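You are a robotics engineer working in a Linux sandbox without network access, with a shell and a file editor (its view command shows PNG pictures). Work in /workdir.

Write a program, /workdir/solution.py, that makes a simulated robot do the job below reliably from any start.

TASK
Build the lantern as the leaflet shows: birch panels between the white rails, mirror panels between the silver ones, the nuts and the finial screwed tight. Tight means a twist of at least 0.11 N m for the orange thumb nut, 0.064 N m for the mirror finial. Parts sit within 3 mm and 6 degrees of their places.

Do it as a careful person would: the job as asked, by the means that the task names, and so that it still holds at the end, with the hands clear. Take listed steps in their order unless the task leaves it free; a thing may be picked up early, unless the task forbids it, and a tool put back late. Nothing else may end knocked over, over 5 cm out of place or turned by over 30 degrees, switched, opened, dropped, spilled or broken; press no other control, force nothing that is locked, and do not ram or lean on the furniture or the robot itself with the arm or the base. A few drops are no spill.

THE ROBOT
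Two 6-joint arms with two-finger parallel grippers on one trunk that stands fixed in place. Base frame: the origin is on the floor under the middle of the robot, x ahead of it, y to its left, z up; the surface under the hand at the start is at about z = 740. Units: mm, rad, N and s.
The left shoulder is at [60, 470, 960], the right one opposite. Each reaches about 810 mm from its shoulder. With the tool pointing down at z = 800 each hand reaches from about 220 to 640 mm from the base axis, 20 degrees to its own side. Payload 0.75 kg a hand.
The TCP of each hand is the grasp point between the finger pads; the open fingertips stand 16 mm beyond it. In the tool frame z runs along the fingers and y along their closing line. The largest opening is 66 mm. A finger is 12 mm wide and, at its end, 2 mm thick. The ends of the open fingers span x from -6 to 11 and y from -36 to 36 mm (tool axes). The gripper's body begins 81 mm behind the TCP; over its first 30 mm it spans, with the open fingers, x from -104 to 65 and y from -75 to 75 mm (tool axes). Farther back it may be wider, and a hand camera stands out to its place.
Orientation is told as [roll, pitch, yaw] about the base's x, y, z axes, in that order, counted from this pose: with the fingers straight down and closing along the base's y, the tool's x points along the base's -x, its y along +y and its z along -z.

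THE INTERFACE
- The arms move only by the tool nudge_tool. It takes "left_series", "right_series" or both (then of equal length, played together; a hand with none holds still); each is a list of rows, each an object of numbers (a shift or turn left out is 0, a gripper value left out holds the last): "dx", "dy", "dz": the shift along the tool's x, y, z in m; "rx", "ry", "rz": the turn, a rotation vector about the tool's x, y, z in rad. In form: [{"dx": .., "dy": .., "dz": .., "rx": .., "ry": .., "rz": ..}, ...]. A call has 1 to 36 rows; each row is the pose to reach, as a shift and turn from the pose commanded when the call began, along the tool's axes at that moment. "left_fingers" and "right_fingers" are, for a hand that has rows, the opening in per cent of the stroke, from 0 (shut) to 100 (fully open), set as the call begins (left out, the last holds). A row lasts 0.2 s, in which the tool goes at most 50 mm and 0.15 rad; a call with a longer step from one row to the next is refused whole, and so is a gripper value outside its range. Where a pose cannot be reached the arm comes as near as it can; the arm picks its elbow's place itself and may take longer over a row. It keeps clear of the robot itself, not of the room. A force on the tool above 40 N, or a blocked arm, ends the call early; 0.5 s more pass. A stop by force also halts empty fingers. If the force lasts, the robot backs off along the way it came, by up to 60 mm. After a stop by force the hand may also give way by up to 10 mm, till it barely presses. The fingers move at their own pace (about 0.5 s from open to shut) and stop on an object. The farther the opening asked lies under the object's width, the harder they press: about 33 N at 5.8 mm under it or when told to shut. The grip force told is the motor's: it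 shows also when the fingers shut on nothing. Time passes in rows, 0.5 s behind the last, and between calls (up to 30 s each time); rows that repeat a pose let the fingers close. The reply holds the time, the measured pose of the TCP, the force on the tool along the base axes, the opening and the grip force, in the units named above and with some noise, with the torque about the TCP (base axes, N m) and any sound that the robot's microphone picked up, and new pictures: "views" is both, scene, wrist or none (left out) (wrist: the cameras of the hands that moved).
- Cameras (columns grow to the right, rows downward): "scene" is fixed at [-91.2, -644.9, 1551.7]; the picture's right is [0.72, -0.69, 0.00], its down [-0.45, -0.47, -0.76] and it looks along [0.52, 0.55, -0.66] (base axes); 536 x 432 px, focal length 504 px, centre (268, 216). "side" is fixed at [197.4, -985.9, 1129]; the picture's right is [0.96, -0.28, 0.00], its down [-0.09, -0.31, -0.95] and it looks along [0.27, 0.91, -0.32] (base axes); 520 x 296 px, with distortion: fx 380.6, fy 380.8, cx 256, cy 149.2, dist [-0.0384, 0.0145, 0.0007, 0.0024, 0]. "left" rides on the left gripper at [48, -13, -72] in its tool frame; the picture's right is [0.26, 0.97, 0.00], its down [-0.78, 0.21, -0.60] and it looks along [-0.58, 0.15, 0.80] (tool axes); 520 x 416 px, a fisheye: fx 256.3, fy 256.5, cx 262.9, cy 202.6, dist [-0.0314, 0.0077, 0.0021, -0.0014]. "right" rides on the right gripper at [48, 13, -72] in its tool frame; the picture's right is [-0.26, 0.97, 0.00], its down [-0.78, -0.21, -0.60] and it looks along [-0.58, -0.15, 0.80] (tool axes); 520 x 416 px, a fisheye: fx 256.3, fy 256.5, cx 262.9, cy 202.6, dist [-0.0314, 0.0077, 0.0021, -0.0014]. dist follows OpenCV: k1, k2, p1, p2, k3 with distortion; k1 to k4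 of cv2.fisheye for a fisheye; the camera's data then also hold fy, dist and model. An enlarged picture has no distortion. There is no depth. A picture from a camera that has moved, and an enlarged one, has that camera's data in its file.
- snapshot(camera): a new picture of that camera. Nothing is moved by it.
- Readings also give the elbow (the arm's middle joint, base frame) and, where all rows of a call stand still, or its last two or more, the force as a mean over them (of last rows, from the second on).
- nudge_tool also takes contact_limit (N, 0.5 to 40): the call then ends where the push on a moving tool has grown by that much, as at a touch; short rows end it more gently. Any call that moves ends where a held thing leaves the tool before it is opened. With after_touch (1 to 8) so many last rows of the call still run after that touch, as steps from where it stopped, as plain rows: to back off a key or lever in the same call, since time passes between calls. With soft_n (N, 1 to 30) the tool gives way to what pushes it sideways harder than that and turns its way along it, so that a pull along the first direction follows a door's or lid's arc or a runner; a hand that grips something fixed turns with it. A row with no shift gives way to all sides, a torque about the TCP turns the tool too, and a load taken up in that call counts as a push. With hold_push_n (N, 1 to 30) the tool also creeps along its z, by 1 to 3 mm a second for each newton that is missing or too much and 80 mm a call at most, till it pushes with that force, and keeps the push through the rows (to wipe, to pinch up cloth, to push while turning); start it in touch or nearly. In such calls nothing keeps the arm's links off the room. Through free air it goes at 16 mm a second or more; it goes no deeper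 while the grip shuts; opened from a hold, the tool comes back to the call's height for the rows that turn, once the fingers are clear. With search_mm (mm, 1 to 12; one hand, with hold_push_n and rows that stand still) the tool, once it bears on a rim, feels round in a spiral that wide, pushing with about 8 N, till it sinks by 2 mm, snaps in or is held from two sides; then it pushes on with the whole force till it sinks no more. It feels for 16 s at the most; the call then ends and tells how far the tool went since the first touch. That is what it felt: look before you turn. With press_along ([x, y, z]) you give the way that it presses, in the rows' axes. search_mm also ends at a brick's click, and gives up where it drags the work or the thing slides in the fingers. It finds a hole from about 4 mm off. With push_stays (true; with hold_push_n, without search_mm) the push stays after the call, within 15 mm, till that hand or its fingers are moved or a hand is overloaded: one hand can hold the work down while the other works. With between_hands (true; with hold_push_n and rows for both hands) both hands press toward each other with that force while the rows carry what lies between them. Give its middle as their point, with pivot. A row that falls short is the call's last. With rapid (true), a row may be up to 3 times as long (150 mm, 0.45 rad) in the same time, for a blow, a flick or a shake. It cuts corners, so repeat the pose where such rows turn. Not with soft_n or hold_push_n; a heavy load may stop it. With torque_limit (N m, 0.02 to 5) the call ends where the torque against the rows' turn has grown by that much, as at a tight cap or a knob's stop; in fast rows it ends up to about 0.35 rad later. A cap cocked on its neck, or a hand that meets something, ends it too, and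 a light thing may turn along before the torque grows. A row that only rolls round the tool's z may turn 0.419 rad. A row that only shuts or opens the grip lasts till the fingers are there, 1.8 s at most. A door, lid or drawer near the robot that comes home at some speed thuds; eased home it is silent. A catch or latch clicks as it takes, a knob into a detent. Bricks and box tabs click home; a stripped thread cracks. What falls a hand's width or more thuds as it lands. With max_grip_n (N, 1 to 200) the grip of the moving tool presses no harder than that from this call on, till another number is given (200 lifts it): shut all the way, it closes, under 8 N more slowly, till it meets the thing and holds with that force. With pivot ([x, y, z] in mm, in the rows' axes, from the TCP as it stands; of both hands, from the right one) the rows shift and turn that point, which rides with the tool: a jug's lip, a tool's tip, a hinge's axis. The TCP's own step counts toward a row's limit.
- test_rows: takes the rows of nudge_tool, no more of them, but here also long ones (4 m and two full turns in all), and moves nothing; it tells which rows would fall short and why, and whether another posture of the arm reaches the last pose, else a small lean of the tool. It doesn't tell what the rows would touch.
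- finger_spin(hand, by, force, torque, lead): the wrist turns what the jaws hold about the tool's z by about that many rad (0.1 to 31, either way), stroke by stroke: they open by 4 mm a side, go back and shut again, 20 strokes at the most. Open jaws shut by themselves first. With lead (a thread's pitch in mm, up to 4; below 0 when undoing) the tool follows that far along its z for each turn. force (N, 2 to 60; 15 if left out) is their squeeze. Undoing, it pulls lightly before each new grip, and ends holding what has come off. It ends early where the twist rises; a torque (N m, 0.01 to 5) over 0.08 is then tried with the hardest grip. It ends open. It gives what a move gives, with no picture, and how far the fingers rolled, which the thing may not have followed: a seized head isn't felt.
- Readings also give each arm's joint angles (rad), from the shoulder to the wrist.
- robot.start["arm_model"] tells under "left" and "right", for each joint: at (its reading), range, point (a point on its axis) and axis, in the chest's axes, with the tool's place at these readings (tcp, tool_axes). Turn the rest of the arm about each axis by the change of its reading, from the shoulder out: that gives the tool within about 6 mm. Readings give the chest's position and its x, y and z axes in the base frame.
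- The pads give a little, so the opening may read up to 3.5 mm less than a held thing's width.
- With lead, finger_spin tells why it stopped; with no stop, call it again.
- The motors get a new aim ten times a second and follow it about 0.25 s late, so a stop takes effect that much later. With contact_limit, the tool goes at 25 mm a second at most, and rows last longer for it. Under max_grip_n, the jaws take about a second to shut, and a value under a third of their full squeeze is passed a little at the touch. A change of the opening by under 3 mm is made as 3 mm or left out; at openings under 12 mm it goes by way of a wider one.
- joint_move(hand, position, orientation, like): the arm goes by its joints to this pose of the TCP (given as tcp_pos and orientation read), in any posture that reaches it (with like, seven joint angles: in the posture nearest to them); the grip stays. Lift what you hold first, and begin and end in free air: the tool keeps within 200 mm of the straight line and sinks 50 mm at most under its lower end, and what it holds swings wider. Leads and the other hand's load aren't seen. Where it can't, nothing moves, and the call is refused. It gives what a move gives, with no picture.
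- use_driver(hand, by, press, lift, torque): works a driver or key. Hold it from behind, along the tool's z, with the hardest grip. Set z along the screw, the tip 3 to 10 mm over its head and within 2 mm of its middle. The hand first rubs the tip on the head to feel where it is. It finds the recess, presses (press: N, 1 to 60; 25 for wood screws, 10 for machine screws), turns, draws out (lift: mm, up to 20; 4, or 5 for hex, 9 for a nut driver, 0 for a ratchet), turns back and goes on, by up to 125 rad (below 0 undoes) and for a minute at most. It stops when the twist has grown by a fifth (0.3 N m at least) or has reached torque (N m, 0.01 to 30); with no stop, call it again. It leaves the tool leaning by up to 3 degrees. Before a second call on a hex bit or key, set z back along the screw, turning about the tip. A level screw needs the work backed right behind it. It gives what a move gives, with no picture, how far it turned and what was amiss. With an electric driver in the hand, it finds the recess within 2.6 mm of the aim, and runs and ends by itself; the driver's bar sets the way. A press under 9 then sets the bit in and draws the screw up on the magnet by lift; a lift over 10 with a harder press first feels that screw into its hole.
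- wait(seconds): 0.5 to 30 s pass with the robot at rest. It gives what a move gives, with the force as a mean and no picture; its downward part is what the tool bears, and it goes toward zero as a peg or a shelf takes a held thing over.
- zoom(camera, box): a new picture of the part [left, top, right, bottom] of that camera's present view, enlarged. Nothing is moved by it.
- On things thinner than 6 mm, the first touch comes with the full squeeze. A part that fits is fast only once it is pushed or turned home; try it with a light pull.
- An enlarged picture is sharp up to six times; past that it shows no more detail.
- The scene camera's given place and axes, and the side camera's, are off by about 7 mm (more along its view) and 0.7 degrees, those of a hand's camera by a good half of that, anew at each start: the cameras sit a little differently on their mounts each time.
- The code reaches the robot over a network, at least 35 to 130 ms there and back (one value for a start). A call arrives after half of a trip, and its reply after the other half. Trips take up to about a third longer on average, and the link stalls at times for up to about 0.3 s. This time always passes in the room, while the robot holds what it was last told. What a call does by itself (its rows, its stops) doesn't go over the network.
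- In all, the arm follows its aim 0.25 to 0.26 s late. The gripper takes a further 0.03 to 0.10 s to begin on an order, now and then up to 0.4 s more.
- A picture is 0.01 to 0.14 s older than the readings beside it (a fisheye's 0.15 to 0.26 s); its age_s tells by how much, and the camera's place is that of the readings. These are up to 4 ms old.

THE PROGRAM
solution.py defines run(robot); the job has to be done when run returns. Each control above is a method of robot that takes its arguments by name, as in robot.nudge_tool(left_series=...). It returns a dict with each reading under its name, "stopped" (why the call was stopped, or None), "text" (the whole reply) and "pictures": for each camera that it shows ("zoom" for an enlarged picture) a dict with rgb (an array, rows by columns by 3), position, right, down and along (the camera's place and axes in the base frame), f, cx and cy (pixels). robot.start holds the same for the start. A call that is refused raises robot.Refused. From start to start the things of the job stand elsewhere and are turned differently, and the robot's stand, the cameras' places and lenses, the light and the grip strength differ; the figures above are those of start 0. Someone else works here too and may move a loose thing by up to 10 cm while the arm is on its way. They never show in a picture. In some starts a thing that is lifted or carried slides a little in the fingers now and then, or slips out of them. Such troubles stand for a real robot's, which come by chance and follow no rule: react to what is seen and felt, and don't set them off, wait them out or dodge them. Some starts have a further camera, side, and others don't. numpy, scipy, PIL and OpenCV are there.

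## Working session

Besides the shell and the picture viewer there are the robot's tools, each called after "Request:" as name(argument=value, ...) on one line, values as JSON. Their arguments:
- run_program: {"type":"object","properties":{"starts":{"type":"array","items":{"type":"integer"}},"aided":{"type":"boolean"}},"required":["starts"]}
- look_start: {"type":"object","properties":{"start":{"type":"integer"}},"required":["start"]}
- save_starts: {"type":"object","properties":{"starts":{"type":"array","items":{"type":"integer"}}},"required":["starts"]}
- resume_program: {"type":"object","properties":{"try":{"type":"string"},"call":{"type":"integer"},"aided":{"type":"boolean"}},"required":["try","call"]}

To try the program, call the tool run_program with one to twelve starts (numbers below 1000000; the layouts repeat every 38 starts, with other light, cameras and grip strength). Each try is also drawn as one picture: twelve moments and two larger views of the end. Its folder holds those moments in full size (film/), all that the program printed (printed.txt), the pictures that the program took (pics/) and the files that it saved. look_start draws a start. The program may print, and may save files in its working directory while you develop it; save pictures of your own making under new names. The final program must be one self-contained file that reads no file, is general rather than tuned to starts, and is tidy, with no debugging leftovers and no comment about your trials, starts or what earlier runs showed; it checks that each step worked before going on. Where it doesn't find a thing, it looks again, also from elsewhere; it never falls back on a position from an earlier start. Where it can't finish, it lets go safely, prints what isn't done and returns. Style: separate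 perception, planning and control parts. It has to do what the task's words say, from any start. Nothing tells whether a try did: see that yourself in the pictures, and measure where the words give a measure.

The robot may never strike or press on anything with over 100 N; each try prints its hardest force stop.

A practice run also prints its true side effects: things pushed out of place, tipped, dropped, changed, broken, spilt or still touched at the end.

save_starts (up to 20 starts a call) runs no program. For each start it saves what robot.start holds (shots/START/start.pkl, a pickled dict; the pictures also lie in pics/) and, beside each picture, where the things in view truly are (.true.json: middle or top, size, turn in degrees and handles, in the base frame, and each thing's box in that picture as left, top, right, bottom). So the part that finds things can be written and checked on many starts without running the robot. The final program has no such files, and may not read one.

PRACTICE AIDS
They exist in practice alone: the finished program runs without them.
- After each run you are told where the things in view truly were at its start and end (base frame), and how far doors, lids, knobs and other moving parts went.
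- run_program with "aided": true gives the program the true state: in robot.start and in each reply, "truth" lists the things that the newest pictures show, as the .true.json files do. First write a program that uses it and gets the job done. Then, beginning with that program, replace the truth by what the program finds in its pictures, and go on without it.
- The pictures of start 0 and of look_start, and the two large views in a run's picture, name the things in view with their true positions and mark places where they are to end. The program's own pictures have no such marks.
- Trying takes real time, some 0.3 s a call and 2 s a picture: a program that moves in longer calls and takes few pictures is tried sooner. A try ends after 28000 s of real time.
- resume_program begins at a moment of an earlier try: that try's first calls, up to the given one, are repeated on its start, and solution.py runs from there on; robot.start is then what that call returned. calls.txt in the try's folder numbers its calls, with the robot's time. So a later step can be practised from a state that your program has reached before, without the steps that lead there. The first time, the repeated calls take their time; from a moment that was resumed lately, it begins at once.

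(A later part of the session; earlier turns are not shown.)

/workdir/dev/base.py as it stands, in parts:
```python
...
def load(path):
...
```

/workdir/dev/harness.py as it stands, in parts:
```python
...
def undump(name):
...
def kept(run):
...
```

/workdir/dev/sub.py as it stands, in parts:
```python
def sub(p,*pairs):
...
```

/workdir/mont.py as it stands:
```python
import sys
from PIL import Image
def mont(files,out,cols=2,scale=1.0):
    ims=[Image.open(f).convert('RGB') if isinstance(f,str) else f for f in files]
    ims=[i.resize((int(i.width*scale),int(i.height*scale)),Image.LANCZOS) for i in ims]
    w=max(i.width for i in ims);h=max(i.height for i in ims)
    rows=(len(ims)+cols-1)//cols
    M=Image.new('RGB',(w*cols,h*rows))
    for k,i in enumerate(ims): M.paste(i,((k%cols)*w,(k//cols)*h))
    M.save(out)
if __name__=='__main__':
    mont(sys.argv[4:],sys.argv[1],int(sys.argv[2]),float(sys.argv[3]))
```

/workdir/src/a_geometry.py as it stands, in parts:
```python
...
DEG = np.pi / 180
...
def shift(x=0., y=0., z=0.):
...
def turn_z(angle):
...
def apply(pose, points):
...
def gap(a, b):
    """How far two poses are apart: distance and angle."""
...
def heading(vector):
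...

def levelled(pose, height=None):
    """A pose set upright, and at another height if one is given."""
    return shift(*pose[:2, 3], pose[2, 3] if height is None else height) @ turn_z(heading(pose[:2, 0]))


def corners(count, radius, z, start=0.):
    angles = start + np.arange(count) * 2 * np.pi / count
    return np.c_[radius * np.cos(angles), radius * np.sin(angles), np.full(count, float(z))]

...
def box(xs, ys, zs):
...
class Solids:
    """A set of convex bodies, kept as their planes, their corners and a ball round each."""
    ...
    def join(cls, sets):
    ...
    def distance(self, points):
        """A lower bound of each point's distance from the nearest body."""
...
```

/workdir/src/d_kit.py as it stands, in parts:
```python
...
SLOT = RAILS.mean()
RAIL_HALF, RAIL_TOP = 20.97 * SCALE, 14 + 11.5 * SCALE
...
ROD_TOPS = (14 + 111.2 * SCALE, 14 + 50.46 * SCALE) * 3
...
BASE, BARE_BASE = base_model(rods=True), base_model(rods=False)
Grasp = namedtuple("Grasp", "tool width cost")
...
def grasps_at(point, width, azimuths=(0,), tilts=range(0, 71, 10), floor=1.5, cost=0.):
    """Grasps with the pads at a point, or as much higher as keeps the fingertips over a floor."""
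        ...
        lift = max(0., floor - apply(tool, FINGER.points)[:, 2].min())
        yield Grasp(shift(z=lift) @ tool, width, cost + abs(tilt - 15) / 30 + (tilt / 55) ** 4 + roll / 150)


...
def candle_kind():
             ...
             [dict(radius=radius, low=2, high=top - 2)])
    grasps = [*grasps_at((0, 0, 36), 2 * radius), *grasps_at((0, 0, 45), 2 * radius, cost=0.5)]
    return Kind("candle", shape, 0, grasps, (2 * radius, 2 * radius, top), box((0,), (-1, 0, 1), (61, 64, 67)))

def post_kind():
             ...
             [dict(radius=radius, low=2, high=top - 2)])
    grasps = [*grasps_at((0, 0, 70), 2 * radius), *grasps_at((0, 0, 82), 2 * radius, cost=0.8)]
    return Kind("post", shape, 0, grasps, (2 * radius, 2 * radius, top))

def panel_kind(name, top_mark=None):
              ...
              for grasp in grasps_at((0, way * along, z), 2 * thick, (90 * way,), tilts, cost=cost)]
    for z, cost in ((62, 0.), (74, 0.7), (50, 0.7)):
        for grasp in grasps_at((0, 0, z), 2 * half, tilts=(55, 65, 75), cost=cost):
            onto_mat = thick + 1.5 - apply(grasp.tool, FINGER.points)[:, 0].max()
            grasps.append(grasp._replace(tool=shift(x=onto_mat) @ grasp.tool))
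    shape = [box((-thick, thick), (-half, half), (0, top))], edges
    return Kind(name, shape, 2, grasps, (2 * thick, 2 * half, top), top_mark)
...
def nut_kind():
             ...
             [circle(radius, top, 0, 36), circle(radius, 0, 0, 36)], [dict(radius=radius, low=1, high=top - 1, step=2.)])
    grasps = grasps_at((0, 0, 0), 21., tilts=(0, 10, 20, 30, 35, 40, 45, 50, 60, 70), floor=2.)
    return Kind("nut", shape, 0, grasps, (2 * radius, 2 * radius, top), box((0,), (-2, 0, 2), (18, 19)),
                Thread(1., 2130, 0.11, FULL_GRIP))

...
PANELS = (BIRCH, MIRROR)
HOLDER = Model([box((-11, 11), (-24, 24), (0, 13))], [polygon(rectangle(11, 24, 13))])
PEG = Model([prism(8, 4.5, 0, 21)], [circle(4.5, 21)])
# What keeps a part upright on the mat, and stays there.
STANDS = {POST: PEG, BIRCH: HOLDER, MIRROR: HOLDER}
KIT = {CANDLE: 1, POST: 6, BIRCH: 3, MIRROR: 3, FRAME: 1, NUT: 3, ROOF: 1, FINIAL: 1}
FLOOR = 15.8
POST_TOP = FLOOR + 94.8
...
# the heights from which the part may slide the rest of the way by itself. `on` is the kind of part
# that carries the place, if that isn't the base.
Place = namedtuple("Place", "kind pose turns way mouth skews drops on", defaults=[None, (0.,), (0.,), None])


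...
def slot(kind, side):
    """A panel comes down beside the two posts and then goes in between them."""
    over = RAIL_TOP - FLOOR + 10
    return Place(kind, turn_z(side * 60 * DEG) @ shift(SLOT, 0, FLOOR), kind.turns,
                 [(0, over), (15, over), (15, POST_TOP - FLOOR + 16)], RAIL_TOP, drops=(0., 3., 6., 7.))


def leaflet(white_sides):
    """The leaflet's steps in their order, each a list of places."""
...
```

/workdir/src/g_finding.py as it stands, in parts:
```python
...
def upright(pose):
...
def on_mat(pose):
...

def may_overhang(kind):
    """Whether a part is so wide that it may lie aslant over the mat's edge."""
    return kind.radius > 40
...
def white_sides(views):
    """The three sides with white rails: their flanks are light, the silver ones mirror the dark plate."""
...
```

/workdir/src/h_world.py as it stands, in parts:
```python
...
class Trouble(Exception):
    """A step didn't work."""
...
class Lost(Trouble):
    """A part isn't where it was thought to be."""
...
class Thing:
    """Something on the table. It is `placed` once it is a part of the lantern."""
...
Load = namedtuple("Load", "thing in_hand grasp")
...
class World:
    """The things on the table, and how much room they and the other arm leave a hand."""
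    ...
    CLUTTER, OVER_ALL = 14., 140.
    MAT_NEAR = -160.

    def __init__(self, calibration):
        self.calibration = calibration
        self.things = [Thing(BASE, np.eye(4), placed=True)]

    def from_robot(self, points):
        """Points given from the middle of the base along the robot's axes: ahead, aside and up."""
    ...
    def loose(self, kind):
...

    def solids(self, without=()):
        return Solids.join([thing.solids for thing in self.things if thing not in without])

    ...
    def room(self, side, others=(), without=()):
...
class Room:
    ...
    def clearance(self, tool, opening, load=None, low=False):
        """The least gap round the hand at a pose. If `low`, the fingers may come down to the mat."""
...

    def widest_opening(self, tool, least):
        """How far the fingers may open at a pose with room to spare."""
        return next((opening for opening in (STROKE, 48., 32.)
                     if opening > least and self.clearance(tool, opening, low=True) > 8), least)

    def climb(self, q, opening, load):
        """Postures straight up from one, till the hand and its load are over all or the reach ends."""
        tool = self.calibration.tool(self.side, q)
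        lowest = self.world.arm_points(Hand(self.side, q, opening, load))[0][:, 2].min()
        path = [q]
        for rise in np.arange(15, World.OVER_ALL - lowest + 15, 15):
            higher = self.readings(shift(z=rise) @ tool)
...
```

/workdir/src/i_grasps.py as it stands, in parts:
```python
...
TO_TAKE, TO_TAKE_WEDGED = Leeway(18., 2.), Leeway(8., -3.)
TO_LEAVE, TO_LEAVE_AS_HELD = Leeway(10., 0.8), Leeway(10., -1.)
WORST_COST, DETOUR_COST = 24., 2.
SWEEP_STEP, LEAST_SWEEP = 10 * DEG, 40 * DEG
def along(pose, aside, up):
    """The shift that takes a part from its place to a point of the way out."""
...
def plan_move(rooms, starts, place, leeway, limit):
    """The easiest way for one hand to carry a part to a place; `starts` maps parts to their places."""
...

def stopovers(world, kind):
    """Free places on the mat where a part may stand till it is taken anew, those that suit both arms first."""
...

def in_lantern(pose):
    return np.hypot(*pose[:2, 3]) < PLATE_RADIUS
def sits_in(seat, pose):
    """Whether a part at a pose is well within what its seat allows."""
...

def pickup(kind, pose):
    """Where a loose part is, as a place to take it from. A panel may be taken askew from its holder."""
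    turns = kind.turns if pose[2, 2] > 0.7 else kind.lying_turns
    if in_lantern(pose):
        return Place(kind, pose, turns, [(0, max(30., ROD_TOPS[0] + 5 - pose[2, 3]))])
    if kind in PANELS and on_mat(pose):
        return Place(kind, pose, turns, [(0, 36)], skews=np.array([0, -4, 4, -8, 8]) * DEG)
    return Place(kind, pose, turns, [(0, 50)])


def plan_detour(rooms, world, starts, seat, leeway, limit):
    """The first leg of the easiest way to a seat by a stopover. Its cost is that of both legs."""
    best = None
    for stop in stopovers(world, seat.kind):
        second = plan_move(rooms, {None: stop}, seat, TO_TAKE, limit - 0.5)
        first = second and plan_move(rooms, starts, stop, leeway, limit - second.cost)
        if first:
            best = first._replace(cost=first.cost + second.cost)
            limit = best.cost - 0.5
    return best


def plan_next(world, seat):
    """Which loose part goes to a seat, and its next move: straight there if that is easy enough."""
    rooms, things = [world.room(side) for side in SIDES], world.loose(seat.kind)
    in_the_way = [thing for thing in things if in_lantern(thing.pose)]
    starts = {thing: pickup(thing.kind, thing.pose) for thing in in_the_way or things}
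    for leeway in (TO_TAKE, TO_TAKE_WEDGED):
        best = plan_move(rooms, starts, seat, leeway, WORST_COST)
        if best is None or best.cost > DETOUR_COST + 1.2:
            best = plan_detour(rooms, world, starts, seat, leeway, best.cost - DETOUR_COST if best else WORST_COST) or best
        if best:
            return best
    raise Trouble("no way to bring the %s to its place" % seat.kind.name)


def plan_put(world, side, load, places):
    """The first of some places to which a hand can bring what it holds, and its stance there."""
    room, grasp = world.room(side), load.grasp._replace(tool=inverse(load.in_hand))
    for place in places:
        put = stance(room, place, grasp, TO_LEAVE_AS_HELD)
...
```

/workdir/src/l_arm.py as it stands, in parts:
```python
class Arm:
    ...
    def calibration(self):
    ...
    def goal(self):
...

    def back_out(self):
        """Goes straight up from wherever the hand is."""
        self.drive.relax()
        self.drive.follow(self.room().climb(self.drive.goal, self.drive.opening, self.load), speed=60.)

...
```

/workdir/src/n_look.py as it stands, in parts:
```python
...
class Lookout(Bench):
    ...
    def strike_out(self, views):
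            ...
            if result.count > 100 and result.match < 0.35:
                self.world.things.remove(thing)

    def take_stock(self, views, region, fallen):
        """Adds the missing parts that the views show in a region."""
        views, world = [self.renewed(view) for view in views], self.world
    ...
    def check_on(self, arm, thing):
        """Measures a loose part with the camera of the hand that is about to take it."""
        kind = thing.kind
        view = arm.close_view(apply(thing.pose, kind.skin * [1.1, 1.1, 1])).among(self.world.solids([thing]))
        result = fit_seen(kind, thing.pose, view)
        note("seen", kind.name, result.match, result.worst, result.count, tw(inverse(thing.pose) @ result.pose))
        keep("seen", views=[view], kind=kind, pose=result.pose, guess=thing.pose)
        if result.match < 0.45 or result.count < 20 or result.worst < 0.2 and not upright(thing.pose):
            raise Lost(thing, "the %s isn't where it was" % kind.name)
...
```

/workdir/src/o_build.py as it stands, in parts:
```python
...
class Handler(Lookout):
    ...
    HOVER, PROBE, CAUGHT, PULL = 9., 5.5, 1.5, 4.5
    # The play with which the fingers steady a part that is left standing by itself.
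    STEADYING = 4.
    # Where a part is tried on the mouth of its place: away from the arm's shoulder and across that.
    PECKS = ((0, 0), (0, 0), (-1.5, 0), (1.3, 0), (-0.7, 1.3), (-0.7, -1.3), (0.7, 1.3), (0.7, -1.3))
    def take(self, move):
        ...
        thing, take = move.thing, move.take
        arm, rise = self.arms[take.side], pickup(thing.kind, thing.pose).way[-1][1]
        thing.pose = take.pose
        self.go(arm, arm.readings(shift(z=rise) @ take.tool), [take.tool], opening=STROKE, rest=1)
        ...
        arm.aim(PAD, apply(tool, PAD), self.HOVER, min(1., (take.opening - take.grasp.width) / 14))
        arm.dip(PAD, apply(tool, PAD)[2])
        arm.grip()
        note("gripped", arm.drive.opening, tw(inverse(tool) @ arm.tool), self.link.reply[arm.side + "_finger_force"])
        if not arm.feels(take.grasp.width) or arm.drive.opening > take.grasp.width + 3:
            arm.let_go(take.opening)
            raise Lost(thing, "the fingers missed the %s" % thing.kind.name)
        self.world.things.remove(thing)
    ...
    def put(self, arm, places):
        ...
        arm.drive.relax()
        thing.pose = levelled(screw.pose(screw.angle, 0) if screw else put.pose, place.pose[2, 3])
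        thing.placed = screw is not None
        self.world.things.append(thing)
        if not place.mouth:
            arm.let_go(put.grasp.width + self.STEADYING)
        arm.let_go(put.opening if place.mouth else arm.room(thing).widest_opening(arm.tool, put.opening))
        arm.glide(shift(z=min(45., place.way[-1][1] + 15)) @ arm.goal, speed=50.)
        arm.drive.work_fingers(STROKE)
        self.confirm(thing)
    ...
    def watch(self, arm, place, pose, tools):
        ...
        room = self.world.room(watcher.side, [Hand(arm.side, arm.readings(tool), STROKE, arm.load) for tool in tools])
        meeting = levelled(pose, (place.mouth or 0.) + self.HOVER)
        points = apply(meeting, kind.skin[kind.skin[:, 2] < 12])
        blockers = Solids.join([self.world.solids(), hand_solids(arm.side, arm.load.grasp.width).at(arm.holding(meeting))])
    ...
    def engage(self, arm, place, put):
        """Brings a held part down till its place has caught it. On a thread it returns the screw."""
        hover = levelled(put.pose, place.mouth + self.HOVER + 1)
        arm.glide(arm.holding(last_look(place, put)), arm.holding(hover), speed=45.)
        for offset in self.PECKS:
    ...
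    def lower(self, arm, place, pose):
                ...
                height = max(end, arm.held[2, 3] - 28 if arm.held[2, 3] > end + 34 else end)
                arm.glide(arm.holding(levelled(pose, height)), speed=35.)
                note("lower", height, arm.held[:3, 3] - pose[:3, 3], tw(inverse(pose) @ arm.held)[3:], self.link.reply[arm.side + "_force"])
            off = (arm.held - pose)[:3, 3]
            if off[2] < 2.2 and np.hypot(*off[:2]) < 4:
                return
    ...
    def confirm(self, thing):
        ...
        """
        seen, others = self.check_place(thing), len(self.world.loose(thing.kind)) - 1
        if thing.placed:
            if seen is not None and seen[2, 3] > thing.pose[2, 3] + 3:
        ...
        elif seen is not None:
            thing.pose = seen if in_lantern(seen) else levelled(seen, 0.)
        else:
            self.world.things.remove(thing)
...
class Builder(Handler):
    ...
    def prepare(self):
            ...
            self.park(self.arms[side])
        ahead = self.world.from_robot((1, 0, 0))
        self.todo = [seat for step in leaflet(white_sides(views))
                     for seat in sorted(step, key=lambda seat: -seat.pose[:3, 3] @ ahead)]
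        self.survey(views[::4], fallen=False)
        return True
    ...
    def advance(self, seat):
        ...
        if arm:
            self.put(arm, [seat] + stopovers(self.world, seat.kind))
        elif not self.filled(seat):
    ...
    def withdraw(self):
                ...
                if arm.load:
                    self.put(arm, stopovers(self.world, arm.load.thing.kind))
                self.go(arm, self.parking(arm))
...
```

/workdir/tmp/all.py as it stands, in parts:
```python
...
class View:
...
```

View /workdir/runs/019_start115/film.png

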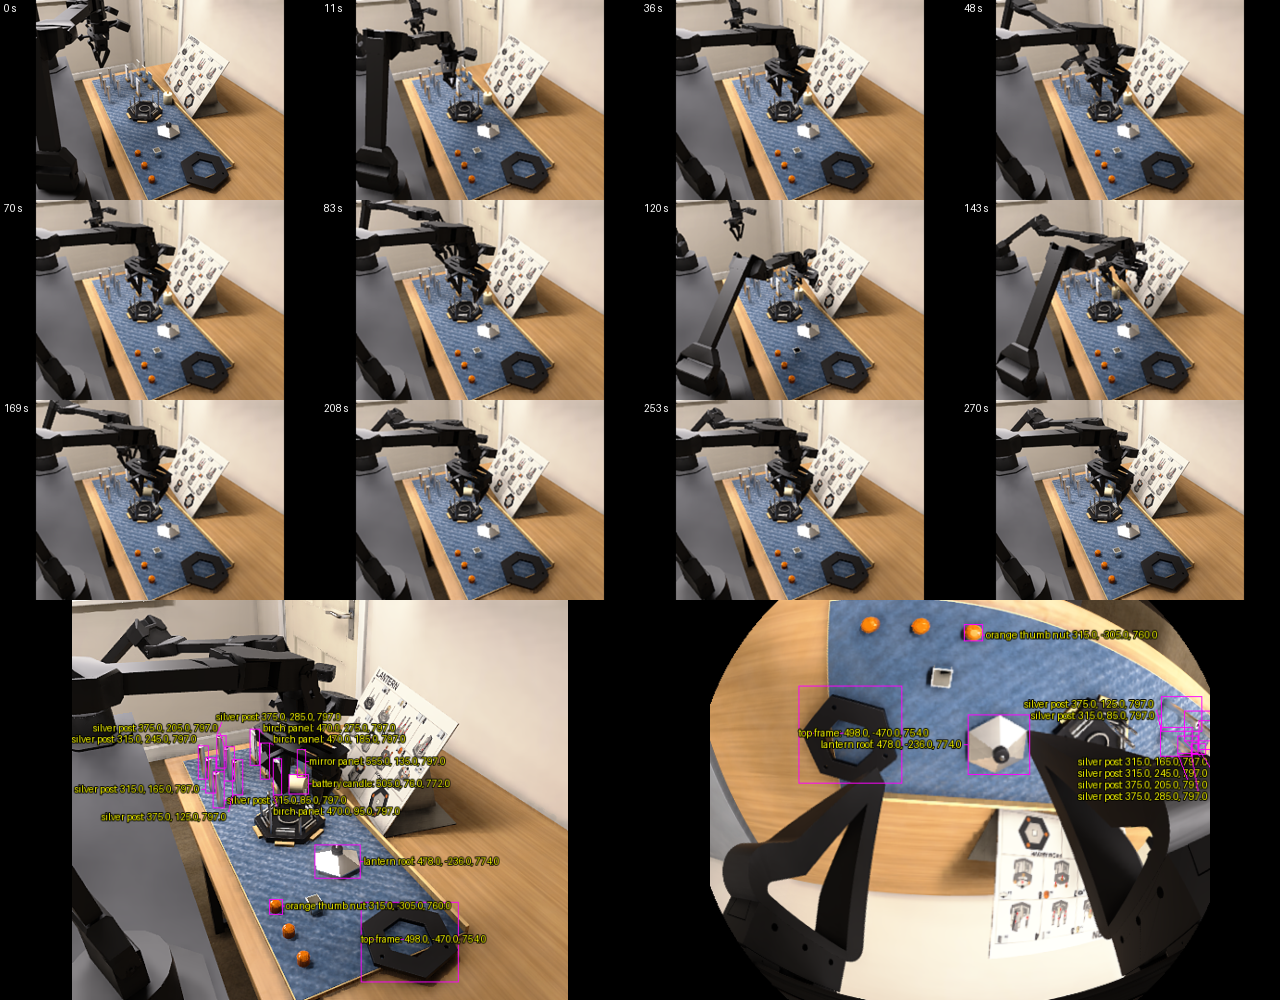

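```bash
cd /workdir && cp -r src src_v2
grep -vE "aim|anchor|watch" runs/019_start119/log.txt | awk '$1>=300 && $1<=330' | cut -c1-160; grep -vE "aim|anchor|watch|travel" runs/019_start120/log.txt | awk '$1>=440 && $1<=560 || $1>=915' | cut -c1-140
cat > tmp/h1.py <<'E'
exec(open('/workdir/dev/lib.py').read())
K=kept('/workdir/runs/019_start129')
e=[e for e in K if e['tag']=='stock' and e['call']>590][0]
H=[t for t in e['things'] if t.kind is HOLDER]
res=[]
for gap_,w,l,h in itertools.product((2.6,3,3.4),(8,8.5,9,9.5),(22,23),(8,9,10,11,12)):
    bars=[rectangle((w-gap_)/2,l,h)+[s*(w+gap_)/2,0,0] for s in (1,-1)]
    M=Model([np.vstack([b,b*[1,1,0]]) for b in bars],[polygon(b,1) for b in bars])
    R=[fit_resting(M,t.pose,e['views'],1.5,True) for t in H[:4]]
    res.append((np.mean([r.match for r in R]),gap_,w,l,h,np.array([to_twist(inverse(t.pose)@r.pose)[:3] for t,r in zip(H,R)]).ravel()))
for r in sorted(res,key=lambda r:-r[0])[:8]: print(*r)
E
python3 tmp/h1.py
```

```text
 300  447.1 gripped 4.10 [ 1.37 -0.4   0.47  0.67 -0.11 -0.  ] 23.50
 302  452.4 travel left 10 11.87 True
 303  454.9 travel right 6 7.37 True
 306  457.5 held birch panel 0.82 167 [-1.02 -1.62 -0.27] [0.48 0.21 1.18] [0.13 0.24 0.25]
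 312  464.4 PECK birch panel (0, 0) [  1.17   2.48 -10.04] [-1.04  0.15 -0.21]
 313  465.4 lower 18.80 [-0.06  1.45 -3.35] [-0.13  0.21 -0.4 ] [2.0, -1.1, 1.8]
 315  467.2 TROUBLE a pose is out of reach
 319  470.8 CHECKPOINT birch panel cpu 42.71 wall 1168.36
 319  470.8 CHECKPOINT birch panel cpu 42.76 wall 1168.41
 319  470.8 PLAN birch panel left 2.07 20.00 True [28.2  48.84 15.8 ] 0.00
 320  474.1 travel left 6 18.88 True
 321  474.1 seen birch panel 0.80 0.76 95 [-0.5   0.53 -0.35 -0.2  -0.15  1.63]
 328  481.6 gripped 4.10 [ 1.52 -1.22  1.52  0.79  0.58  0.07] 23.80
 330  486.1 travel right 3 10.84 True
 440  630.2 placed mirror panel 0.77 112 [ 1.68  1.43 -0.78 -0.12 -1.22 -0.25] [0.4  0.55 0.16]
 440  630.2 CHECKPOINT mirror panel cpu 57.62 wall 1735.58
 440  630.2 PLAN mirror panel left 2.25 30.00 True [-28.2   48.84  15.8 ] 0.00
 442  637.1 seen mirror panel 0.86 0.53 95 [-0.11  1.07  0.52 -0.01  0.05  0.7 ]
 449  644.9 gripped 3.90 [ 0.89 -0.38  0.32  0.64  0.65  0.55] 28.10
 456  659.0 held mirror panel 0.72 183 [-1.42 -0.21  1.09] [ 0.89 -0.02 -1.19] [0.17 0.12 0.11]
 459  663.2 PECK mirror panel (0, 0) [ 0.55 -1.13  1.67] [-0.46 -0.43 -0.03]
 462  664.7 held mirror panel 0.81 124 [-0.94  0.43  0.62] [ 0.32 -0.46 -0.67] [0.41 0.18 0.14]
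 468  670.9 PECK mirror panel (0, 0) [ 0.24 -1.96  2.48] [-0.81 -0.22 -0.14]
 471  672.5 held mirror panel 0.74 84 [ 0.11 -0.53 -0.4 ] [-0.08  0.32  0.12] [0.38 0.23 0.12]
 479  680.2 PECK mirror panel (-1.5, 0) [ 0.87  0.59 -0.78] [-0.72  0.61 -0.3 ]
 482  681.8 held mirror panel 0.80 130 [0.58 0.04 0.14] [-0.25  0.1  -0.58] [0.39 0.63 0.48]
 489  688.5 PECK mirror panel (1.3, 0) [-0.02 -2.38  2.15] [-0.32  0.62  0.08]
 492  690.0 held mirror panel 0.77 121 [-1.05  0.51  0.15] [ 0.44 -0.44 -0.2 ] [0.24 0.64 0.49]
 496  694.7 PECK mirror panel (-0.7, 1.3) [ 1.48 -1.05  2.07] [-0.02 -0.43  0.11]
 499  696.3 held mirror panel 0.74 106 [ 1.06  0.78 -0.05] [-0.42  0.09 -0.11] [0.4  0.19 0.12]
 509  705.5 PECK mirror panel (-0.7, -1.3) [ 0.94 -0.66  2.23] [-0.72  0.85 -0.21]
 512  707.1 held mirror panel 0.75 121 [-0.8  -0.75  0.3 ] [ 0.51 -0.06  0.22] [0.36 0.63 0.49]
 517  712.7 PECK mirror panel (0.7, 1.3) [ 1.29 -1.92  2.58] [-0.22  0.14  0.2 ]
 520  714.3 held mirror panel 0.83 124 [ 0.59 -0.3  -0.07] [-0.25  0.32  0.37] [0.63 0.63 0.49]
 529  722.5 PECK mirror panel (0.7, -1.3) [-0.16 -1.69  2.43] [-0.96  1.48  0.1 ]
 532  724.1 held mirror panel 0.73 122 [-0.34 -0.18 -0.48] [ 0.09 -0.18 -0.19] [0.31 0.16 0.11]
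 532  724.1 TROUBLE the mirror panel doesn't go into its place
 536  731.3 CHECKPOINT mirror panel cpu 63.94 wall 2181.80
 540  735.3 held mirror panel 0.78 182 [ 0.75 -0.61 -0.24] [-0.1   0.23  2.11] [0.14 0.13 0.12]
 547  743.0 PECK mirror panel (0, 0) [ 2.23  1.54 -5.22] [-1.38  0.3  -0.42]
 548  744.2 lower 12.80 [-0.63 -0.86 -0.61] [ 0.1   0.18 -0.15] [0.7, -2.1, 4.1]
 554  749.2 placed mirror panel 0.87 133 [-0.55  0.44 -0.48 -0.05  0.14 -0.2 ] [0.37 0.17 0.12]
 554  749.2 CHECKPOINT frame cpu 65.27 wall 2254.21
 554  749.2 PLAN frame right 0.48 20.00 True [  0.    0.  110.6] 0.00
 556  754.0 seen frame 0.81 0.66 230 [-0.    0.08  0.88  0.02 -0.    0.07]
 915 1597.1 back [-1.47  2.1   0.91]
 916 1601.5 stroke 60 0 24.20 0.06 [0.38 0.17 1.83]
 917 1604.7 stroke 90 -30 24.60 0.24 [-0.16 -0.36  2.52]
 918 1607.5 back [-1.85  3.04  0.04]
 919 1612.3 stroke 30 -60 32.00 0.40 [ 1.15 -0.21  2.79]
 925 1617.1 placed finial 0.46 160 [-2.05  0.46  8.37 -4.04 -1.04  0.47] [0.21 0.15 0.12]
 927 1623.7 END cpu 84.63 wall 6677.57 rss 273
1.0 2.6 9.5 22 11 [-0.36 -0.38 -0.12  0.19 -0.52 -0.11 -0.51 -0.64 -0.32  0.58  0.14 -0.15]
0.9987745098039216 2.6 9.5 22 10 [-0.57 -0.47  0.11  0.21 -0.7   0.13 -0.73 -0.67 -0.09  0.44 -0.1   0.08]
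0.9963235294117647 2.6 9 22 10 [-0.51 -0.44  0.31  0.23 -0.64  0.4  -0.6  -0.71  0.16  0.54  0.01  0.34]
0.9963235294117647 2.6 9 22 11 [-0.29 -0.36  0.08  0.21 -0.44  0.14 -0.36 -0.59 -0.02  0.67  0.24  0.11]
0.9901960784313726 2.6 9.5 22 9 [-0.79 -0.55  0.34  0.22 -0.93  0.32 -0.96 -0.63  0.12  0.3  -0.34  0.3 ]
0.9901960784313726 2.6 9.5 22 12 [-0.15 -0.28 -0.36  0.17 -0.31 -0.37 -0.21 -0.24 -0.34  0.7   0.37 -0.4 ]
0.9889705882352942 2.6 9 22 9 [-0.75 -0.52  0.52  0.25 -0.85  0.61 -0.83 -0.69  0.38  0.39 -0.23  0.55]
0.9877450980392157 2.6 9 22 12 [-0.07 -0.23 -0.15  0.2  -0.25 -0.13 -0.05 -0.14 -0.02  0.8   0.46 -0.15]
```

```bash
cd /workdir && python3 - <<'E'
exec(open('/workdir/dev/sub.py').read())
sub('src/a_geometry.py',('''def levelled(pose, height=None):
    """A pose set upright, and at another height if one is given."""
    return shift(*pose[:2, 3], pose[2, 3] if height is None else height) @ turn_z(heading(pose[:2, 0]))
''','''def levelled(pose, height=None):
    """A pose set upright, and at another height if one is given."""
    return shift(*pose[:2, 3], pose[2, 3] if height is None else height) @ turn_z(heading(pose[:2, 0]))


def at_height(pose, height):
    return shift(z=height - pose[2, 3]) @ pose
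'''))
sub('src/d_kit.py',
('''        yield Grasp(shift(z=lift) @ tool, width, cost + abs(tilt - 15) / 30 + (tilt / 55) ** 4 + roll / 150)
''','''        yield Grasp(shift(z=lift) @ tool, width, cost + min(5., abs(tilt - 15) / 30 + (tilt / 55) ** 4) + roll / 150)


def lying_grasps(z, width, depth, tilts=(85, 100, 115), cost=0.):
    """Grasps for a part that lies on its side, with the fingertips `depth` beyond its axis."""
    for grasp in grasps_at((0, 0, z), width, tilts=tilts, floor=-np.inf, cost=cost):
        yield grasp._replace(tool=shift(x=depth - apply(grasp.tool, FINGER.points)[:, 0].max()) @ grasp.tool)
'''),
('''*grasps_at((0, 0, 45), 2 * radius, cost=0.5)]
''','''*grasps_at((0, 0, 45), 2 * radius, cost=0.5),
              *lying_grasps(26, 2 * radius, 12.)]
'''),
('''*grasps_at((0, 0, 82), 2 * radius, cost=0.8)]
''','''*grasps_at((0, 0, 82), 2 * radius, cost=0.8),
              *lying_grasps(45, 2 * radius, 6.5), *lying_grasps(20, 2 * radius, 6.5, cost=0.5)]
'''),
('''    for z, cost in ((62, 0.), (74, 0.7), (50, 0.7)):
        for grasp in grasps_at((0, 0, z), 2 * half, tilts=(55, 65, 75), cost=cost):
            onto_mat = thick + 1.5 - apply(grasp.tool, FINGER.points)[:, 0].max()
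            grasps.append(grasp._replace(tool=shift(x=onto_mat) @ grasp.tool))
''','''    for z, cost in ((62, 0.), (76, 0.7), (46, 0.7), (25, 1.2)):
        grasps += lying_grasps(z, 2 * half, thick + 1.5, (55, 65, 75, 90, 110), cost)
'''),
('''60, 70), floor=2.)
''','''60, 70), floor=2.)
    grasps = [*grasps, *lying_grasps(7, 21., 8.)]
'''),
('''HOLDER = Model([box((-11, 11), (-24, 24), (0, 13))], [polygon(rectangle(11, 24, 13))])
''','''HOLDER_TOP = 10.5
HOLDER = Model([box((-10, 10), (-23, 23), (0, HOLDER_TOP))], [polygon(rectangle(10, 23, HOLDER_TOP))])
'''),
('''# that carries the place, if that isn't the base.
Place = namedtuple("Place", "kind pose turns way mouth skews drops on", defaults=[None, (0.,), (0.,), None])
''','''# that carries the place, if that isn't the base, and `cost` what it costs to leave a part there for a while.
Place = namedtuple("Place", "kind pose turns way mouth skews drops on cost", defaults=[None, (0.,), (0.,), None, 2.])
SLOT_WAY = [(0, RAIL_TOP - FLOOR + 10), (15, RAIL_TOP - FLOOR + 10), (15, POST_TOP - FLOOR + 16)]
'''),
('''    over = RAIL_TOP - FLOOR + 10
    return Place(kind, turn_z(side * 60 * DEG) @ shift(SLOT, 0, FLOOR), kind.turns,
                 [(0, over), (15, over), (15, POST_TOP - FLOOR + 16)], RAIL_TOP, drops=(0., 3., 6., 7.))
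''','''    pose = turn_z(side * 60 * DEG) @ shift(SLOT, 0, FLOOR)
    return Place(kind, pose, kind.turns, SLOT_WAY, RAIL_TOP, drops=(0., 3., 6., 7.))
'''))
sub('src/h_world.py',
('''        self.things = [Thing(BASE, np.eye(4), placed=True)]
''','''        self.things = [Thing(BASE, np.eye(4), placed=True)]
        self.slots = []
'''),
('''    def solids(self, without=()):
''','''    def vacant(self, place):
        """Whether no other part is in the way of one at a place."""
        others = [thing for thing in self.things if thing.kind in KIT]
        middle = apply(place.pose, place.kind.skin * [1, 0.5, 1])
        return Solids.join([thing.solids for thing in others]).distance(middle).min() > 2

    def solids(self, without=()):
'''),
('''    def widest_opening(self, tool, least):
        """How far the fingers may open at a pose with room to spare."""
        return next((opening for opening in (STROKE, 48., 32.)
                     if opening > least and self.clearance(tool, opening, low=True) > 8), least)

''',''),
('''    def climb(self, q, opening, load):
        """Postures straight up from one, till the hand and its load are over all or the reach ends."""
''','''    def climb(self, q, opening, load, by=None):
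        """Postures straight up from one, by so much or till the hand and its load are over all, within reach."""
'''),
('''np.arange(15, World.OVER_ALL - lowest + 15, 15):''','''np.arange(15, (by or World.OVER_ALL - lowest) + 15, 15):'''))
sub('src/l_arm.py',
('''    def back_out(self):
''','''    def back_out(self, by=None):
'''),
('''self.drive.opening, self.load), speed=60.)''','''self.drive.opening, self.load, by), speed=55.)'''))

s=open('src/i_grasps.py').read()
a=s.index('def stopovers('); b=s.index('def in_lantern')
s=s[:a]+'''def free_spots(world, radius):
    """Spots on the mat with room round a part of some size, those that suit both arms first."""
    solids = world.solids()
    spots = [world.from_robot((ahead, aside, 0)) for ahead in range(-135, 100, 35) for aside in range(-280, 281, 35)
             if ahead - radius > World.MAT_NEAR]
    spots = [spot for spot in spots if solids.distance(np.array([spot + [0, 0, 5]]))[0] > radius + 38]
    return sorted(spots, key=lambda spot: max(np.linalg.norm(spot - world.calibration.shoulder(side)) for side in SIDES))


def stopovers(world, kind):
    """Free places where a part may stand till it is taken anew. A panel doesn't stand safely by itself."""
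    if kind in PANELS:
        places = [slot._replace(kind=kind, cost=2. if slot.kind is kind else 5.) for slot in world.slots]
        places += [seat(kind, holder.pose, HOLDER_TOP)._replace(cost=4.) for holder in world.loose(HOLDER)]
        return sorted(filter(world.vacant, places), key=lambda place: place.cost)
    yaws = np.arange(0, 360 / kind.folds, 30) * DEG if kind.folds else [0.]
    return [Place(kind, shift(*spot) @ turn_z(yaw), kind.turns, [(0, 45)])
            for spot in free_spots(world, kind.radius)[:12:2] for yaw in yaws]


def laybys(world, kind):
    """Places in the open where a fallen part may be laid, to be taken from a better side."""
    return [Place(kind, shift(*spot) @ turn_z(yaw * DEG) @ rest.pose, kind.lying_turns, [(0, 45)])
            for rest in kind.rests[1:] for spot in free_spots(world, kind.height / 2)[:6:3] for yaw in range(0, 360, 45)]


'''+s[b:]
a=s.index('def pickup('); b=s.index('def plan_put')
s=s[:a]+'''def pickup(kind, pose):
    """Where a loose part is, as a place to take it from. A panel may be taken askew from its holder."""
    standing = pose[2, 2] > 0.7
    place = Place(kind, pose, kind.turns if standing else kind.lying_turns, [(0, 50)])
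    if kind in PANELS and standing and in_lantern(pose):
        return place._replace(way=SLOT_WAY)
    if in_lantern(pose):
        return place._replace(way=[(0, max(30., ROD_TOPS[0] + 5 - pose[2, 3]))])
    if kind in PANELS and on_mat(pose):
        return place._replace(way=[(0, 36)], skews=np.array([0, -4, 4, -8, 8]) * DEG)
    return place


def best_leg(rooms, starts, goals, leeway, limit):
    """The move to one of some goals that leaves the least to do; a goal is a place and the cost from there on."""
    best = None
    for place, to_go in goals:
        move = plan_move(rooms, starts, place, leeway, limit - to_go)
        if move:
            best = move._replace(cost=move.cost + to_go)
            limit = best.cost - 0.3
    return best


def goals_before(rooms, stops, goals, limit):
    """Those of some stops from which a goal can be reached, as goals themselves, the nearest to the end first."""
    legs = [best_leg(rooms, {None: pickup(stop.kind, stop.pose)}, goals, TO_TAKE, limit - stop.cost) for stop in stops]
    return sorted(((stop, stop.cost + leg.cost) for stop, leg in zip(stops, legs) if leg), key=lambda goal: goal[1])


def plan_next(world, seat):
    """Which loose part goes to a seat, and its next move: straight there if that is easy enough."""
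    rooms, things = [world.room(side) for side in SIDES], world.loose(seat.kind)
    things = [thing for thing in things if in_lantern(thing.pose)] or things
    starts = {thing: pickup(thing.kind, thing.pose) for thing in things}
    goals, stops = [(seat, 0.)], [stop for stop in stopovers(world, seat.kind) if gap(stop.pose, seat.pose)[0] > 1]
    best = best_leg(rooms, starts, goals, TO_TAKE, WORST_COST)
    fallen = not all(upright(thing.pose) for thing in things)
    for easy, stops in ((EASY_COST, stops), (HARD_COST, laybys(world, seat.kind) if fallen else stops)):
        limit = best.cost if best else WORST_COST
        if limit > easy:
            earlier = goals_before(rooms, stops, goals[:4], limit)
            best = best_leg(rooms, starts, earlier, TO_TAKE, limit) or best
            goals += earlier
    best = best or best_leg(rooms, starts, goals, TO_TAKE_WEDGED, WORST_COST)
    if best is None:
        raise Trouble("no way to bring the %s to its place" % seat.kind.name)
    return best


'''+s[b:]
s=s.replace("WORST_COST, DETOUR_COST = 24., 2.","EASY_COST, HARD_COST, WORST_COST = 3.2, 16., 36.")
open('src/i_grasps.py','w').write(s)

sub('src/o_build.py',
('''    # The play with which the fingers steady a part that is left standing by itself.
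    STEADYING = 4.
''',''),
('''        arm, rise = self.arms[take.side], pickup(thing.kind, thing.pose).way[-1][1]
''','''        arm, way = self.arms[take.side], pickup(thing.kind, thing.pose).way
        rise = min(way[-1][1], 50.)
'''),
('''        arm.dip(PAD, apply(tool, PAD)[2])
        arm.grip()
''','''        arm.dip(PAD, apply(tool, PAD)[2])
        if lies_thin(thing.kind, thing.pose):
            arm.dip(PAD, apply(tool, PAD)[2] - self.PROBE)
            arm.drive.relax()
        arm.grip()
'''),
('''        self.world.things.remove(thing)
        arm.load = Load(thing, inverse(take.grasp.tool), take.grasp)
        arm.glide(shift(z=rise) @ tool, speed=45.)
''','''        self.world.lift(thing)
        arm.load = Load(thing, inverse(take.grasp.tool), take.grasp)
        if in_lantern(thing.pose):
            arm.drive.relax()
            arm.glide(shift(z=way[0][1]) @ arm.goal, speed=30.)
        arm.glide(*(along(thing.pose, *step) @ tool for step in way), speed=45.)
'''),
('''        thing.pose = levelled(screw.pose(screw.angle, 0) if screw else put.pose, place.pose[2, 3])
''','''        thing.pose = at_height(screw.pose(screw.angle, 0) if screw else put.pose, place.pose[2, 3])
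'''),
('''        if not place.mouth:
            arm.let_go(put.grasp.width + self.STEADYING)
        arm.let_go(put.opening if place.mouth else arm.room(thing).widest_opening(arm.tool, put.opening))
        arm.glide(shift(z=min(45., place.way[-1][1] + 15)) @ arm.goal, speed=50.)
''','''        arm.let_go(put.opening)
        arm.back_out(45.)
'''),
('''        meeting = levelled(pose, (place.mouth or 0.) + self.HOVER)
''','''        meeting = at_height(pose, (place.mouth or pose[2, 3]) + self.HOVER)
'''),
('''        hover = levelled(put.pose, place.mouth + self.HOVER + 1)
''','''        hover = at_height(put.pose, place.mouth + self.HOVER + 1)
'''),
('''arm.holding(levelled(pose, height)), speed=35.)''','''arm.holding(at_height(pose, height)), speed=35.)'''),
('''        seen, others = self.check_place(thing), len(self.world.loose(thing.kind)) - 1
''','''        seen = self.check_place(thing, 0.6 if thing.placed else 0.45)
        others = len(self.world.loose(thing.kind)) - 1
'''),
('''            thing.pose = seen if in_lantern(seen) else levelled(seen, 0.)
''','''            thing.pose = seen if in_lantern(seen) else thing.pose
'''),
('''        ahead = self.world.from_robot((1, 0, 0))
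        self.todo = [seat for step in leaflet(white_sides(views))
                     for seat in sorted(step, key=lambda seat: -seat.pose[:3, 3] @ ahead)]
''','''        far = self.world.from_robot((1, 0.2, 0))
        self.todo = [seat for step in leaflet(white_sides(views))
                     for seat in sorted(step, key=lambda seat: -seat.pose[:3, 3] @ far)]
        self.world.slots = [seat for seat in self.todo if seat.kind in PANELS]
'''))
sub('src/h_world.py',('''    def vacant(self, place):
''','''    def lift(self, thing):
        """Takes a part off the table. A stand that it leaves behind is where the part was last seen."""
        self.things.remove(thing)
        for stand in self.loose(STANDS.get(thing.kind)):
            if upright(thing.pose) and gap(stand.pose, thing.pose)[0] < 5:
                stand.pose = levelled(thing.pose, 0.)

    def vacant(self, place):
'''))
sub('src/g_finding.py',('''def may_overhang(kind):
''','''def lies_thin(kind, pose):
    """Whether a part lies so flat that the fingers should feel for the ground beside it."""
    return np.ptp(apply(pose, kind.skin)[:, 2]) < 25 and kind in PANELS


def may_overhang(kind):
'''))
sub('src/n_look.py',('''        """Measures a loose part with the camera of the hand that is about to take it."""
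        kind = thing.kind
''','''        """Measures a loose part with the camera of the hand that is about to take it."""
        kind = thing.kind
        if any(sits_in(slot, thing.pose) for slot in self.world.slots):
            if self.check_place(thing, 0.35) is None:
                raise Lost(thing, "the %s isn't in its slot" % kind.name)
            return
'''))
E
grep -n "levelled\|on_mat\|Blocked" src/*.py | cut -c1-150
```

```text
src/a_geometry.py:103:def levelled(pose, height=None):
src/g_finding.py:15:def on_mat(pose):
src/g_finding.py:192:                pose = levelled(spot, level) @ rest.pose if level <= 0 and upright(spot) else result.pose
src/h_world.py:15:class Blocked(Trouble):
src/h_world.py:74:                stand.pose = levelled(thing.pose, 0.)
src/i_grasps.py:164:    if kind in PANELS and on_mat(pose):
src/l_arm.py:84:            raise Blocked("no free way for the %s arm" % self.side)
src/m_start.py:46:        except Blocked:
src/n_look.py:83:        thing.pose = levelled(result.pose) if upright(result.pose) else result.pose
```

```bash
cd /workdir && python3 - <<'E'
exec(open('/workdir/dev/sub.py').read())
sub('src/g_finding.py',('''def lies_thin(kind, pose):
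    """Whether a part lies so flat that the fingers should feel for the ground beside it."""
    return np.ptp(apply(pose, kind.skin)[:, 2]) < 25 and kind in PANELS


''',''),('''def on_mat(pose):
    return upright(pose) and abs(pose[2, 3]) < 2.5
''','''def toppled(pose):
    return pose[2, 2] < 0.7
'''))
sub('src/i_grasps.py',('''    standing = pose[2, 2] > 0.7
    place = Place(kind, pose, kind.turns if standing else kind.lying_turns, [(0, 50)])
    if kind in PANELS and standing and in_lantern(pose):
        return place._replace(way=SLOT_WAY)
    if in_lantern(pose):
        return place._replace(way=[(0, max(30., ROD_TOPS[0] + 5 - pose[2, 3]))])
    if kind in PANELS and on_mat(pose):
        return place._replace(way=[(0, 36)], skews=np.array([0, -4, 4, -8, 8]) * DEG)
    return place
''','''    place = Place(kind, pose, kind.lying_turns if toppled(pose) else kind.turns, [(0, 50)])
    if kind in PANELS and not toppled(pose):
        if in_lantern(pose):
            return place._replace(way=SLOT_WAY)
        return place._replace(way=[(0, 36)], skews=np.array([0, -4, 4, -8, 8]) * DEG)
    return place._replace(way=[(0, max(30., ROD_TOPS[0] + 5 - pose[2, 3]))]) if in_lantern(pose) else place
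'''),
('''    fallen = not all(upright(thing.pose) for thing in things)
''','''    fallen = any(toppled(thing.pose) for thing in things)
'''),
('''    spots = [world.from_robot((ahead, aside, 0)) for ahead in range(-135, 100, 35) for aside in range(-280, 281, 35)
             if ahead - radius > World.MAT_NEAR]
    spots = [spot for spot in spots if solids.distance(np.array([spot + [0, 0, 5]]))[0] > radius + 38]
''','''    spots = world.from_robot(box(*(np.arange(low + radius, high - radius, 35) for low, high in World.MAT), (0,)))
    spots = spots[solids.distance(spots + [0, 0, 5]) > max(radius + 15, 50)]
'''))
sub('src/h_world.py',("    MAT_NEAR = -160.\n","    MAT = (-150., 150.), (-430., 300.)\n"))
sub('src/n_look.py',('''                raise Lost(thing, "the %s isn't in its slot" % kind.name)
            return
''','''                raise Lost(thing, "the %s isn't in its slot" % kind.name)
            thing.pose = levelled(thing.pose, FLOOR)
            return
'''))
sub('src/o_build.py',("if lies_thin(thing.kind, thing.pose):","if thing.kind in PANELS and toppled(thing.pose):"),
("if off[2] < 2.2 and","if off[2] < (2.2 if place.mouth else 4.) and"),
("            self.put(arm, [seat] + stopovers(self.world, seat.kind))","            self.put(arm, [seat] + refuges(self.world, seat.kind))"),
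("self.put(arm, stopovers(self.world, arm.load.thing.kind))","self.put(arm, refuges(self.world, arm.load.thing.kind))"))
sub('src/i_grasps.py',('''def in_lantern(pose):''','''def refuges(world, kind):
    return stopovers(world, kind) + laybys(world, kind)


def in_lantern(pose):'''))
E
cat > tmp/p2.py <<'E'
exec(open('/workdir/dev/lib.py').read())
def fresh(o):
    b=undump('/workdir/runs/019_start128/cp0272.pkl'); W=b.world; C=W.calibration
    v=C.values.copy(); v[36:38]+=np.array(o)-[50,-50]; v[:6]=0; v[18:24]=0; C._adopt(v,C.cov)
    far=W.from_robot((1,.2,0)); white=[k for k in range(6) if round(heading(inverse(C.root)[:3,:3]@apply(turn_z(k*60*DEG),(1,0,0)))/DEG/60)%2==0]
    W.slots=[s for step in leaflet(white)[2:4] for s in sorted(step,key=lambda s:-s.pose[:3,3]@far)]
    return W
def name(W,p):
    d=inverse(W.calibration.root)[:3,:3]@p[:3,3]
    return '%d'%(int(round(heading(d)/DEG/60))%6*60) if in_lantern(p) else '(%d,%d%s)'%(*d[:2],' lying' if toppled(p) else '')
def play(W,seat):
    out=[];t0=time.time()
    for _ in range(5):
        try: m=plan_next(W,seat)
        except Trouble: out.append('FAIL'); break
        out.append('%s%d>%s[%.1f]'%(m.take.side[0],round(np.arccos(-m.put.tool[2,2])/DEG),name(W,m.place.pose),m.cost))
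        m.thing.pose=at_height(m.put.pose,m.place.pose[2,3])
        if m.place is seat: m.thing.placed=True; break
    return ' '.join(out)+' %.0fs |'%(time.time()-t0)
if __name__=='__main__' and len(sys.argv)>1:
  for o in eval(sys.argv[1]):
    W=fresh(o); print(o,*[play(W,s) for s in W.slots],flush=True)
E
(python3 tmp/p2.py "[(-50,50),(0,-50),(0,0),(0,100),(50,-50),(50,0),(100,100)]" > tmp/o1.txt & python3 tmp/p2.py "[(50,50),(50,100),(100,-50),(100,0),(100,50),(-50,-50)]" > tmp/o2.txt; wait); cat tmp/o1.txt tmp/o2.txt
```

```text
Still running in the background as job /tmp/bash_jobs.1000/7afed8330e31 (pid 8486).
```

```bash
cd /workdir && cat tmp/o1.txt tmp/o2.txt
```

```text
(-50, 50) l20>0[0.8] 0s | l10>120[0.6] 0s | l10>240[0.7] 0s | l10>60[0.4] 0s | l10>180[3.3] r20>300[2.1] 120s | l10>180[0.5] 0s |
(0, -50) l50>0[5.3] 4s | l40>240[6.5] r20>120[2.3] 121s | l40>240[3.7] 2s | l20>60[2.2] 0s | l20>180[4.0] r10>300[1.8] 75s | l20>180[1.8] 1s |
(0, 0) l30>0[3.2] 1s | l10>120[1.1] 0s | l30>240[2.0] 1s | l20>60[1.0] 0s | l20>180[3.6] r20>300[2.1] 87s | l20>180[0.8] 0s |
(0, 100) l20>0[0.9] 0s | l10>120[0.6] 0s | l10>240[0.4] 0s | l10>60[0.4] 0s | l30>300[3.5] 1s | l10>180[0.5] 0s |
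(50, 50) l40>0[4.2] 1s | l10>120[0.8] 0s | l30>240[1.8] 0s | l20>60[0.9] 0s | l20>180[5.7] r30>300[4.1] 104s | l20>180[1.1] 0s |
(50, 100) l20>0[2.2] 0s | l10>120[0.6] 0s | l20>240[1.0] 0s | l10>60[0.6] 0s | l10>180[7.4] r40>300[6.1] 93s | l10>180[0.7] 0s |
(100, -50) l55>240[16.7] r50>0[8.7] 132s | l55>240[11.5] r30>120[3.5] 113s | l55>240[7.2] 4s | l40>60[5.6] 1s | l40>180[9.3] r20>300[3.0] 18s | l50>180[7.1] 9s |
```

```bash
cd /workdir && kill -- -$(cat /tmp/bash_jobs.1000/7afed8330e31/pid); cat tmp/o1.txt tmp/o2.txt | tail -4; cat > tmp/p3.py <<'E'
import sys; sys.argv=sys.argv[:1]
exec(open('/workdir/tmp/p2.py').read())
W=fresh((0,0))
for s in W.slots[:4]: play(W,s)
import cProfile,pstats
cProfile.run('print(play(W,W.slots[4]))','/workdir/tmp/prof'); pstats.Stats('/workdir/tmp/prof').sort_stats('cumtime').print_stats(22); print(len(MIRROR.grasps))
E
python3 tmp/p3.py | cut -c1-130
```

```text
(0, 100) l20>0[0.9] 0s | l10>120[0.6] 0s | l10>240[0.4] 0s | l10>60[0.4] 0s | l30>300[3.5] 1s | l10>180[0.5] 0s |
(50, 50) l40>0[4.2] 1s | l10>120[0.8] 0s | l30>240[1.8] 0s | l20>60[0.9] 0s | l20>180[5.7] r30>300[4.1] 104s | l20>180[1.1] 0s |
(50, 100) l20>0[2.2] 0s | l10>120[0.6] 0s | l20>240[1.0] 0s | l10>60[0.6] 0s | l10>180[7.4] r40>300[6.1] 93s | l10>180[0.7] 0s |
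(100, -50) l55>240[16.7] r50>0[8.7] 132s | l55>240[11.5] r30>120[3.5] 113s | l55>240[7.2] 4s | l40>60[5.6] 1s | l40>180[9.3] r20>300[3.0] 18s | l50>180[7.1] 9s |
l20>180[3.6] r20>300[2.1] 45s |
Mon Dec 28 12:24:00 2026    /workdir/tmp/prof

         16491287 function calls in 44.843 seconds

   Ordered by: cumulative time
   List reduced from 129 to 22 due to restriction <22>

   ncalls  tottime  percall  cumtime  percall filename:lineno(function)
        1    0.000    0.000   44.851   44.851 {built-in method builtins.exec}
        1    0.000    0.000   44.851   44.851 <string>:1(<module>)
        1    0.000    0.000   44.851   44.851 <string>:11(play)
        2    0.000    0.000   44.850   22.425 /workdir/tmp/all.py:1604(plan_next)
       21    0.000    0.000   44.805    2.134 /workdir/tmp/all.py:1587(best_leg)
       19    0.033    0.002   44.805    2.358 /workdir/tmp/all.py:1512(plan_move)
     8465    0.159    0.000   44.770    0.005 /workdir/tmp/all.py:1491(stance)
        3    0.000    0.000   38.442   12.814 /workdir/tmp/all.py:1598(goals_before)
    10796    0.262    0.000   35.726    0.003 /workdir/tmp/all.py:1449(least_gap)
    43417    0.531    0.000   30.487    0.001 /workdir/tmp/all.py:1304(clearance)
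    43417    8.363    0.000   21.343    0.000 /workdir/tmp/all.py:1299(_distance)
   393241    9.621    0.000    9.621    0.000 {method 'reduce' of 'numpy.ufunc' objects}
     8470    0.039    0.000    8.759    0.001 {built-in method builtins.sorted}
    18372    1.008    0.000    8.677    0.000 /workdir/tmp/all.py:1460(plain_stances)
    97087    0.080    0.000    8.197    0.000 {method 'all' of 'numpy.ndarray' objects}
    82772    0.112    0.000    6.478    0.000 /workdir/tmp/all.py:1294(readings)
    82772    0.266    0.000    6.229    0.000 /workdir/tmp/all.py:846(readings)
   174124    0.870    0.000    4.654    0.000 /workdir/tmp/all.py:157(at)
    37185    1.907    0.000    4.465    0.000 /workdir/tmp/all.py:164(distance)
    43417    0.206    0.000    4.211    0.000 /workdir/tmp/all.py:283(fingers)
    43417    0.307    0.000    3.634    0.000 /workdir/tmp/all.py:89(blend)


204
```

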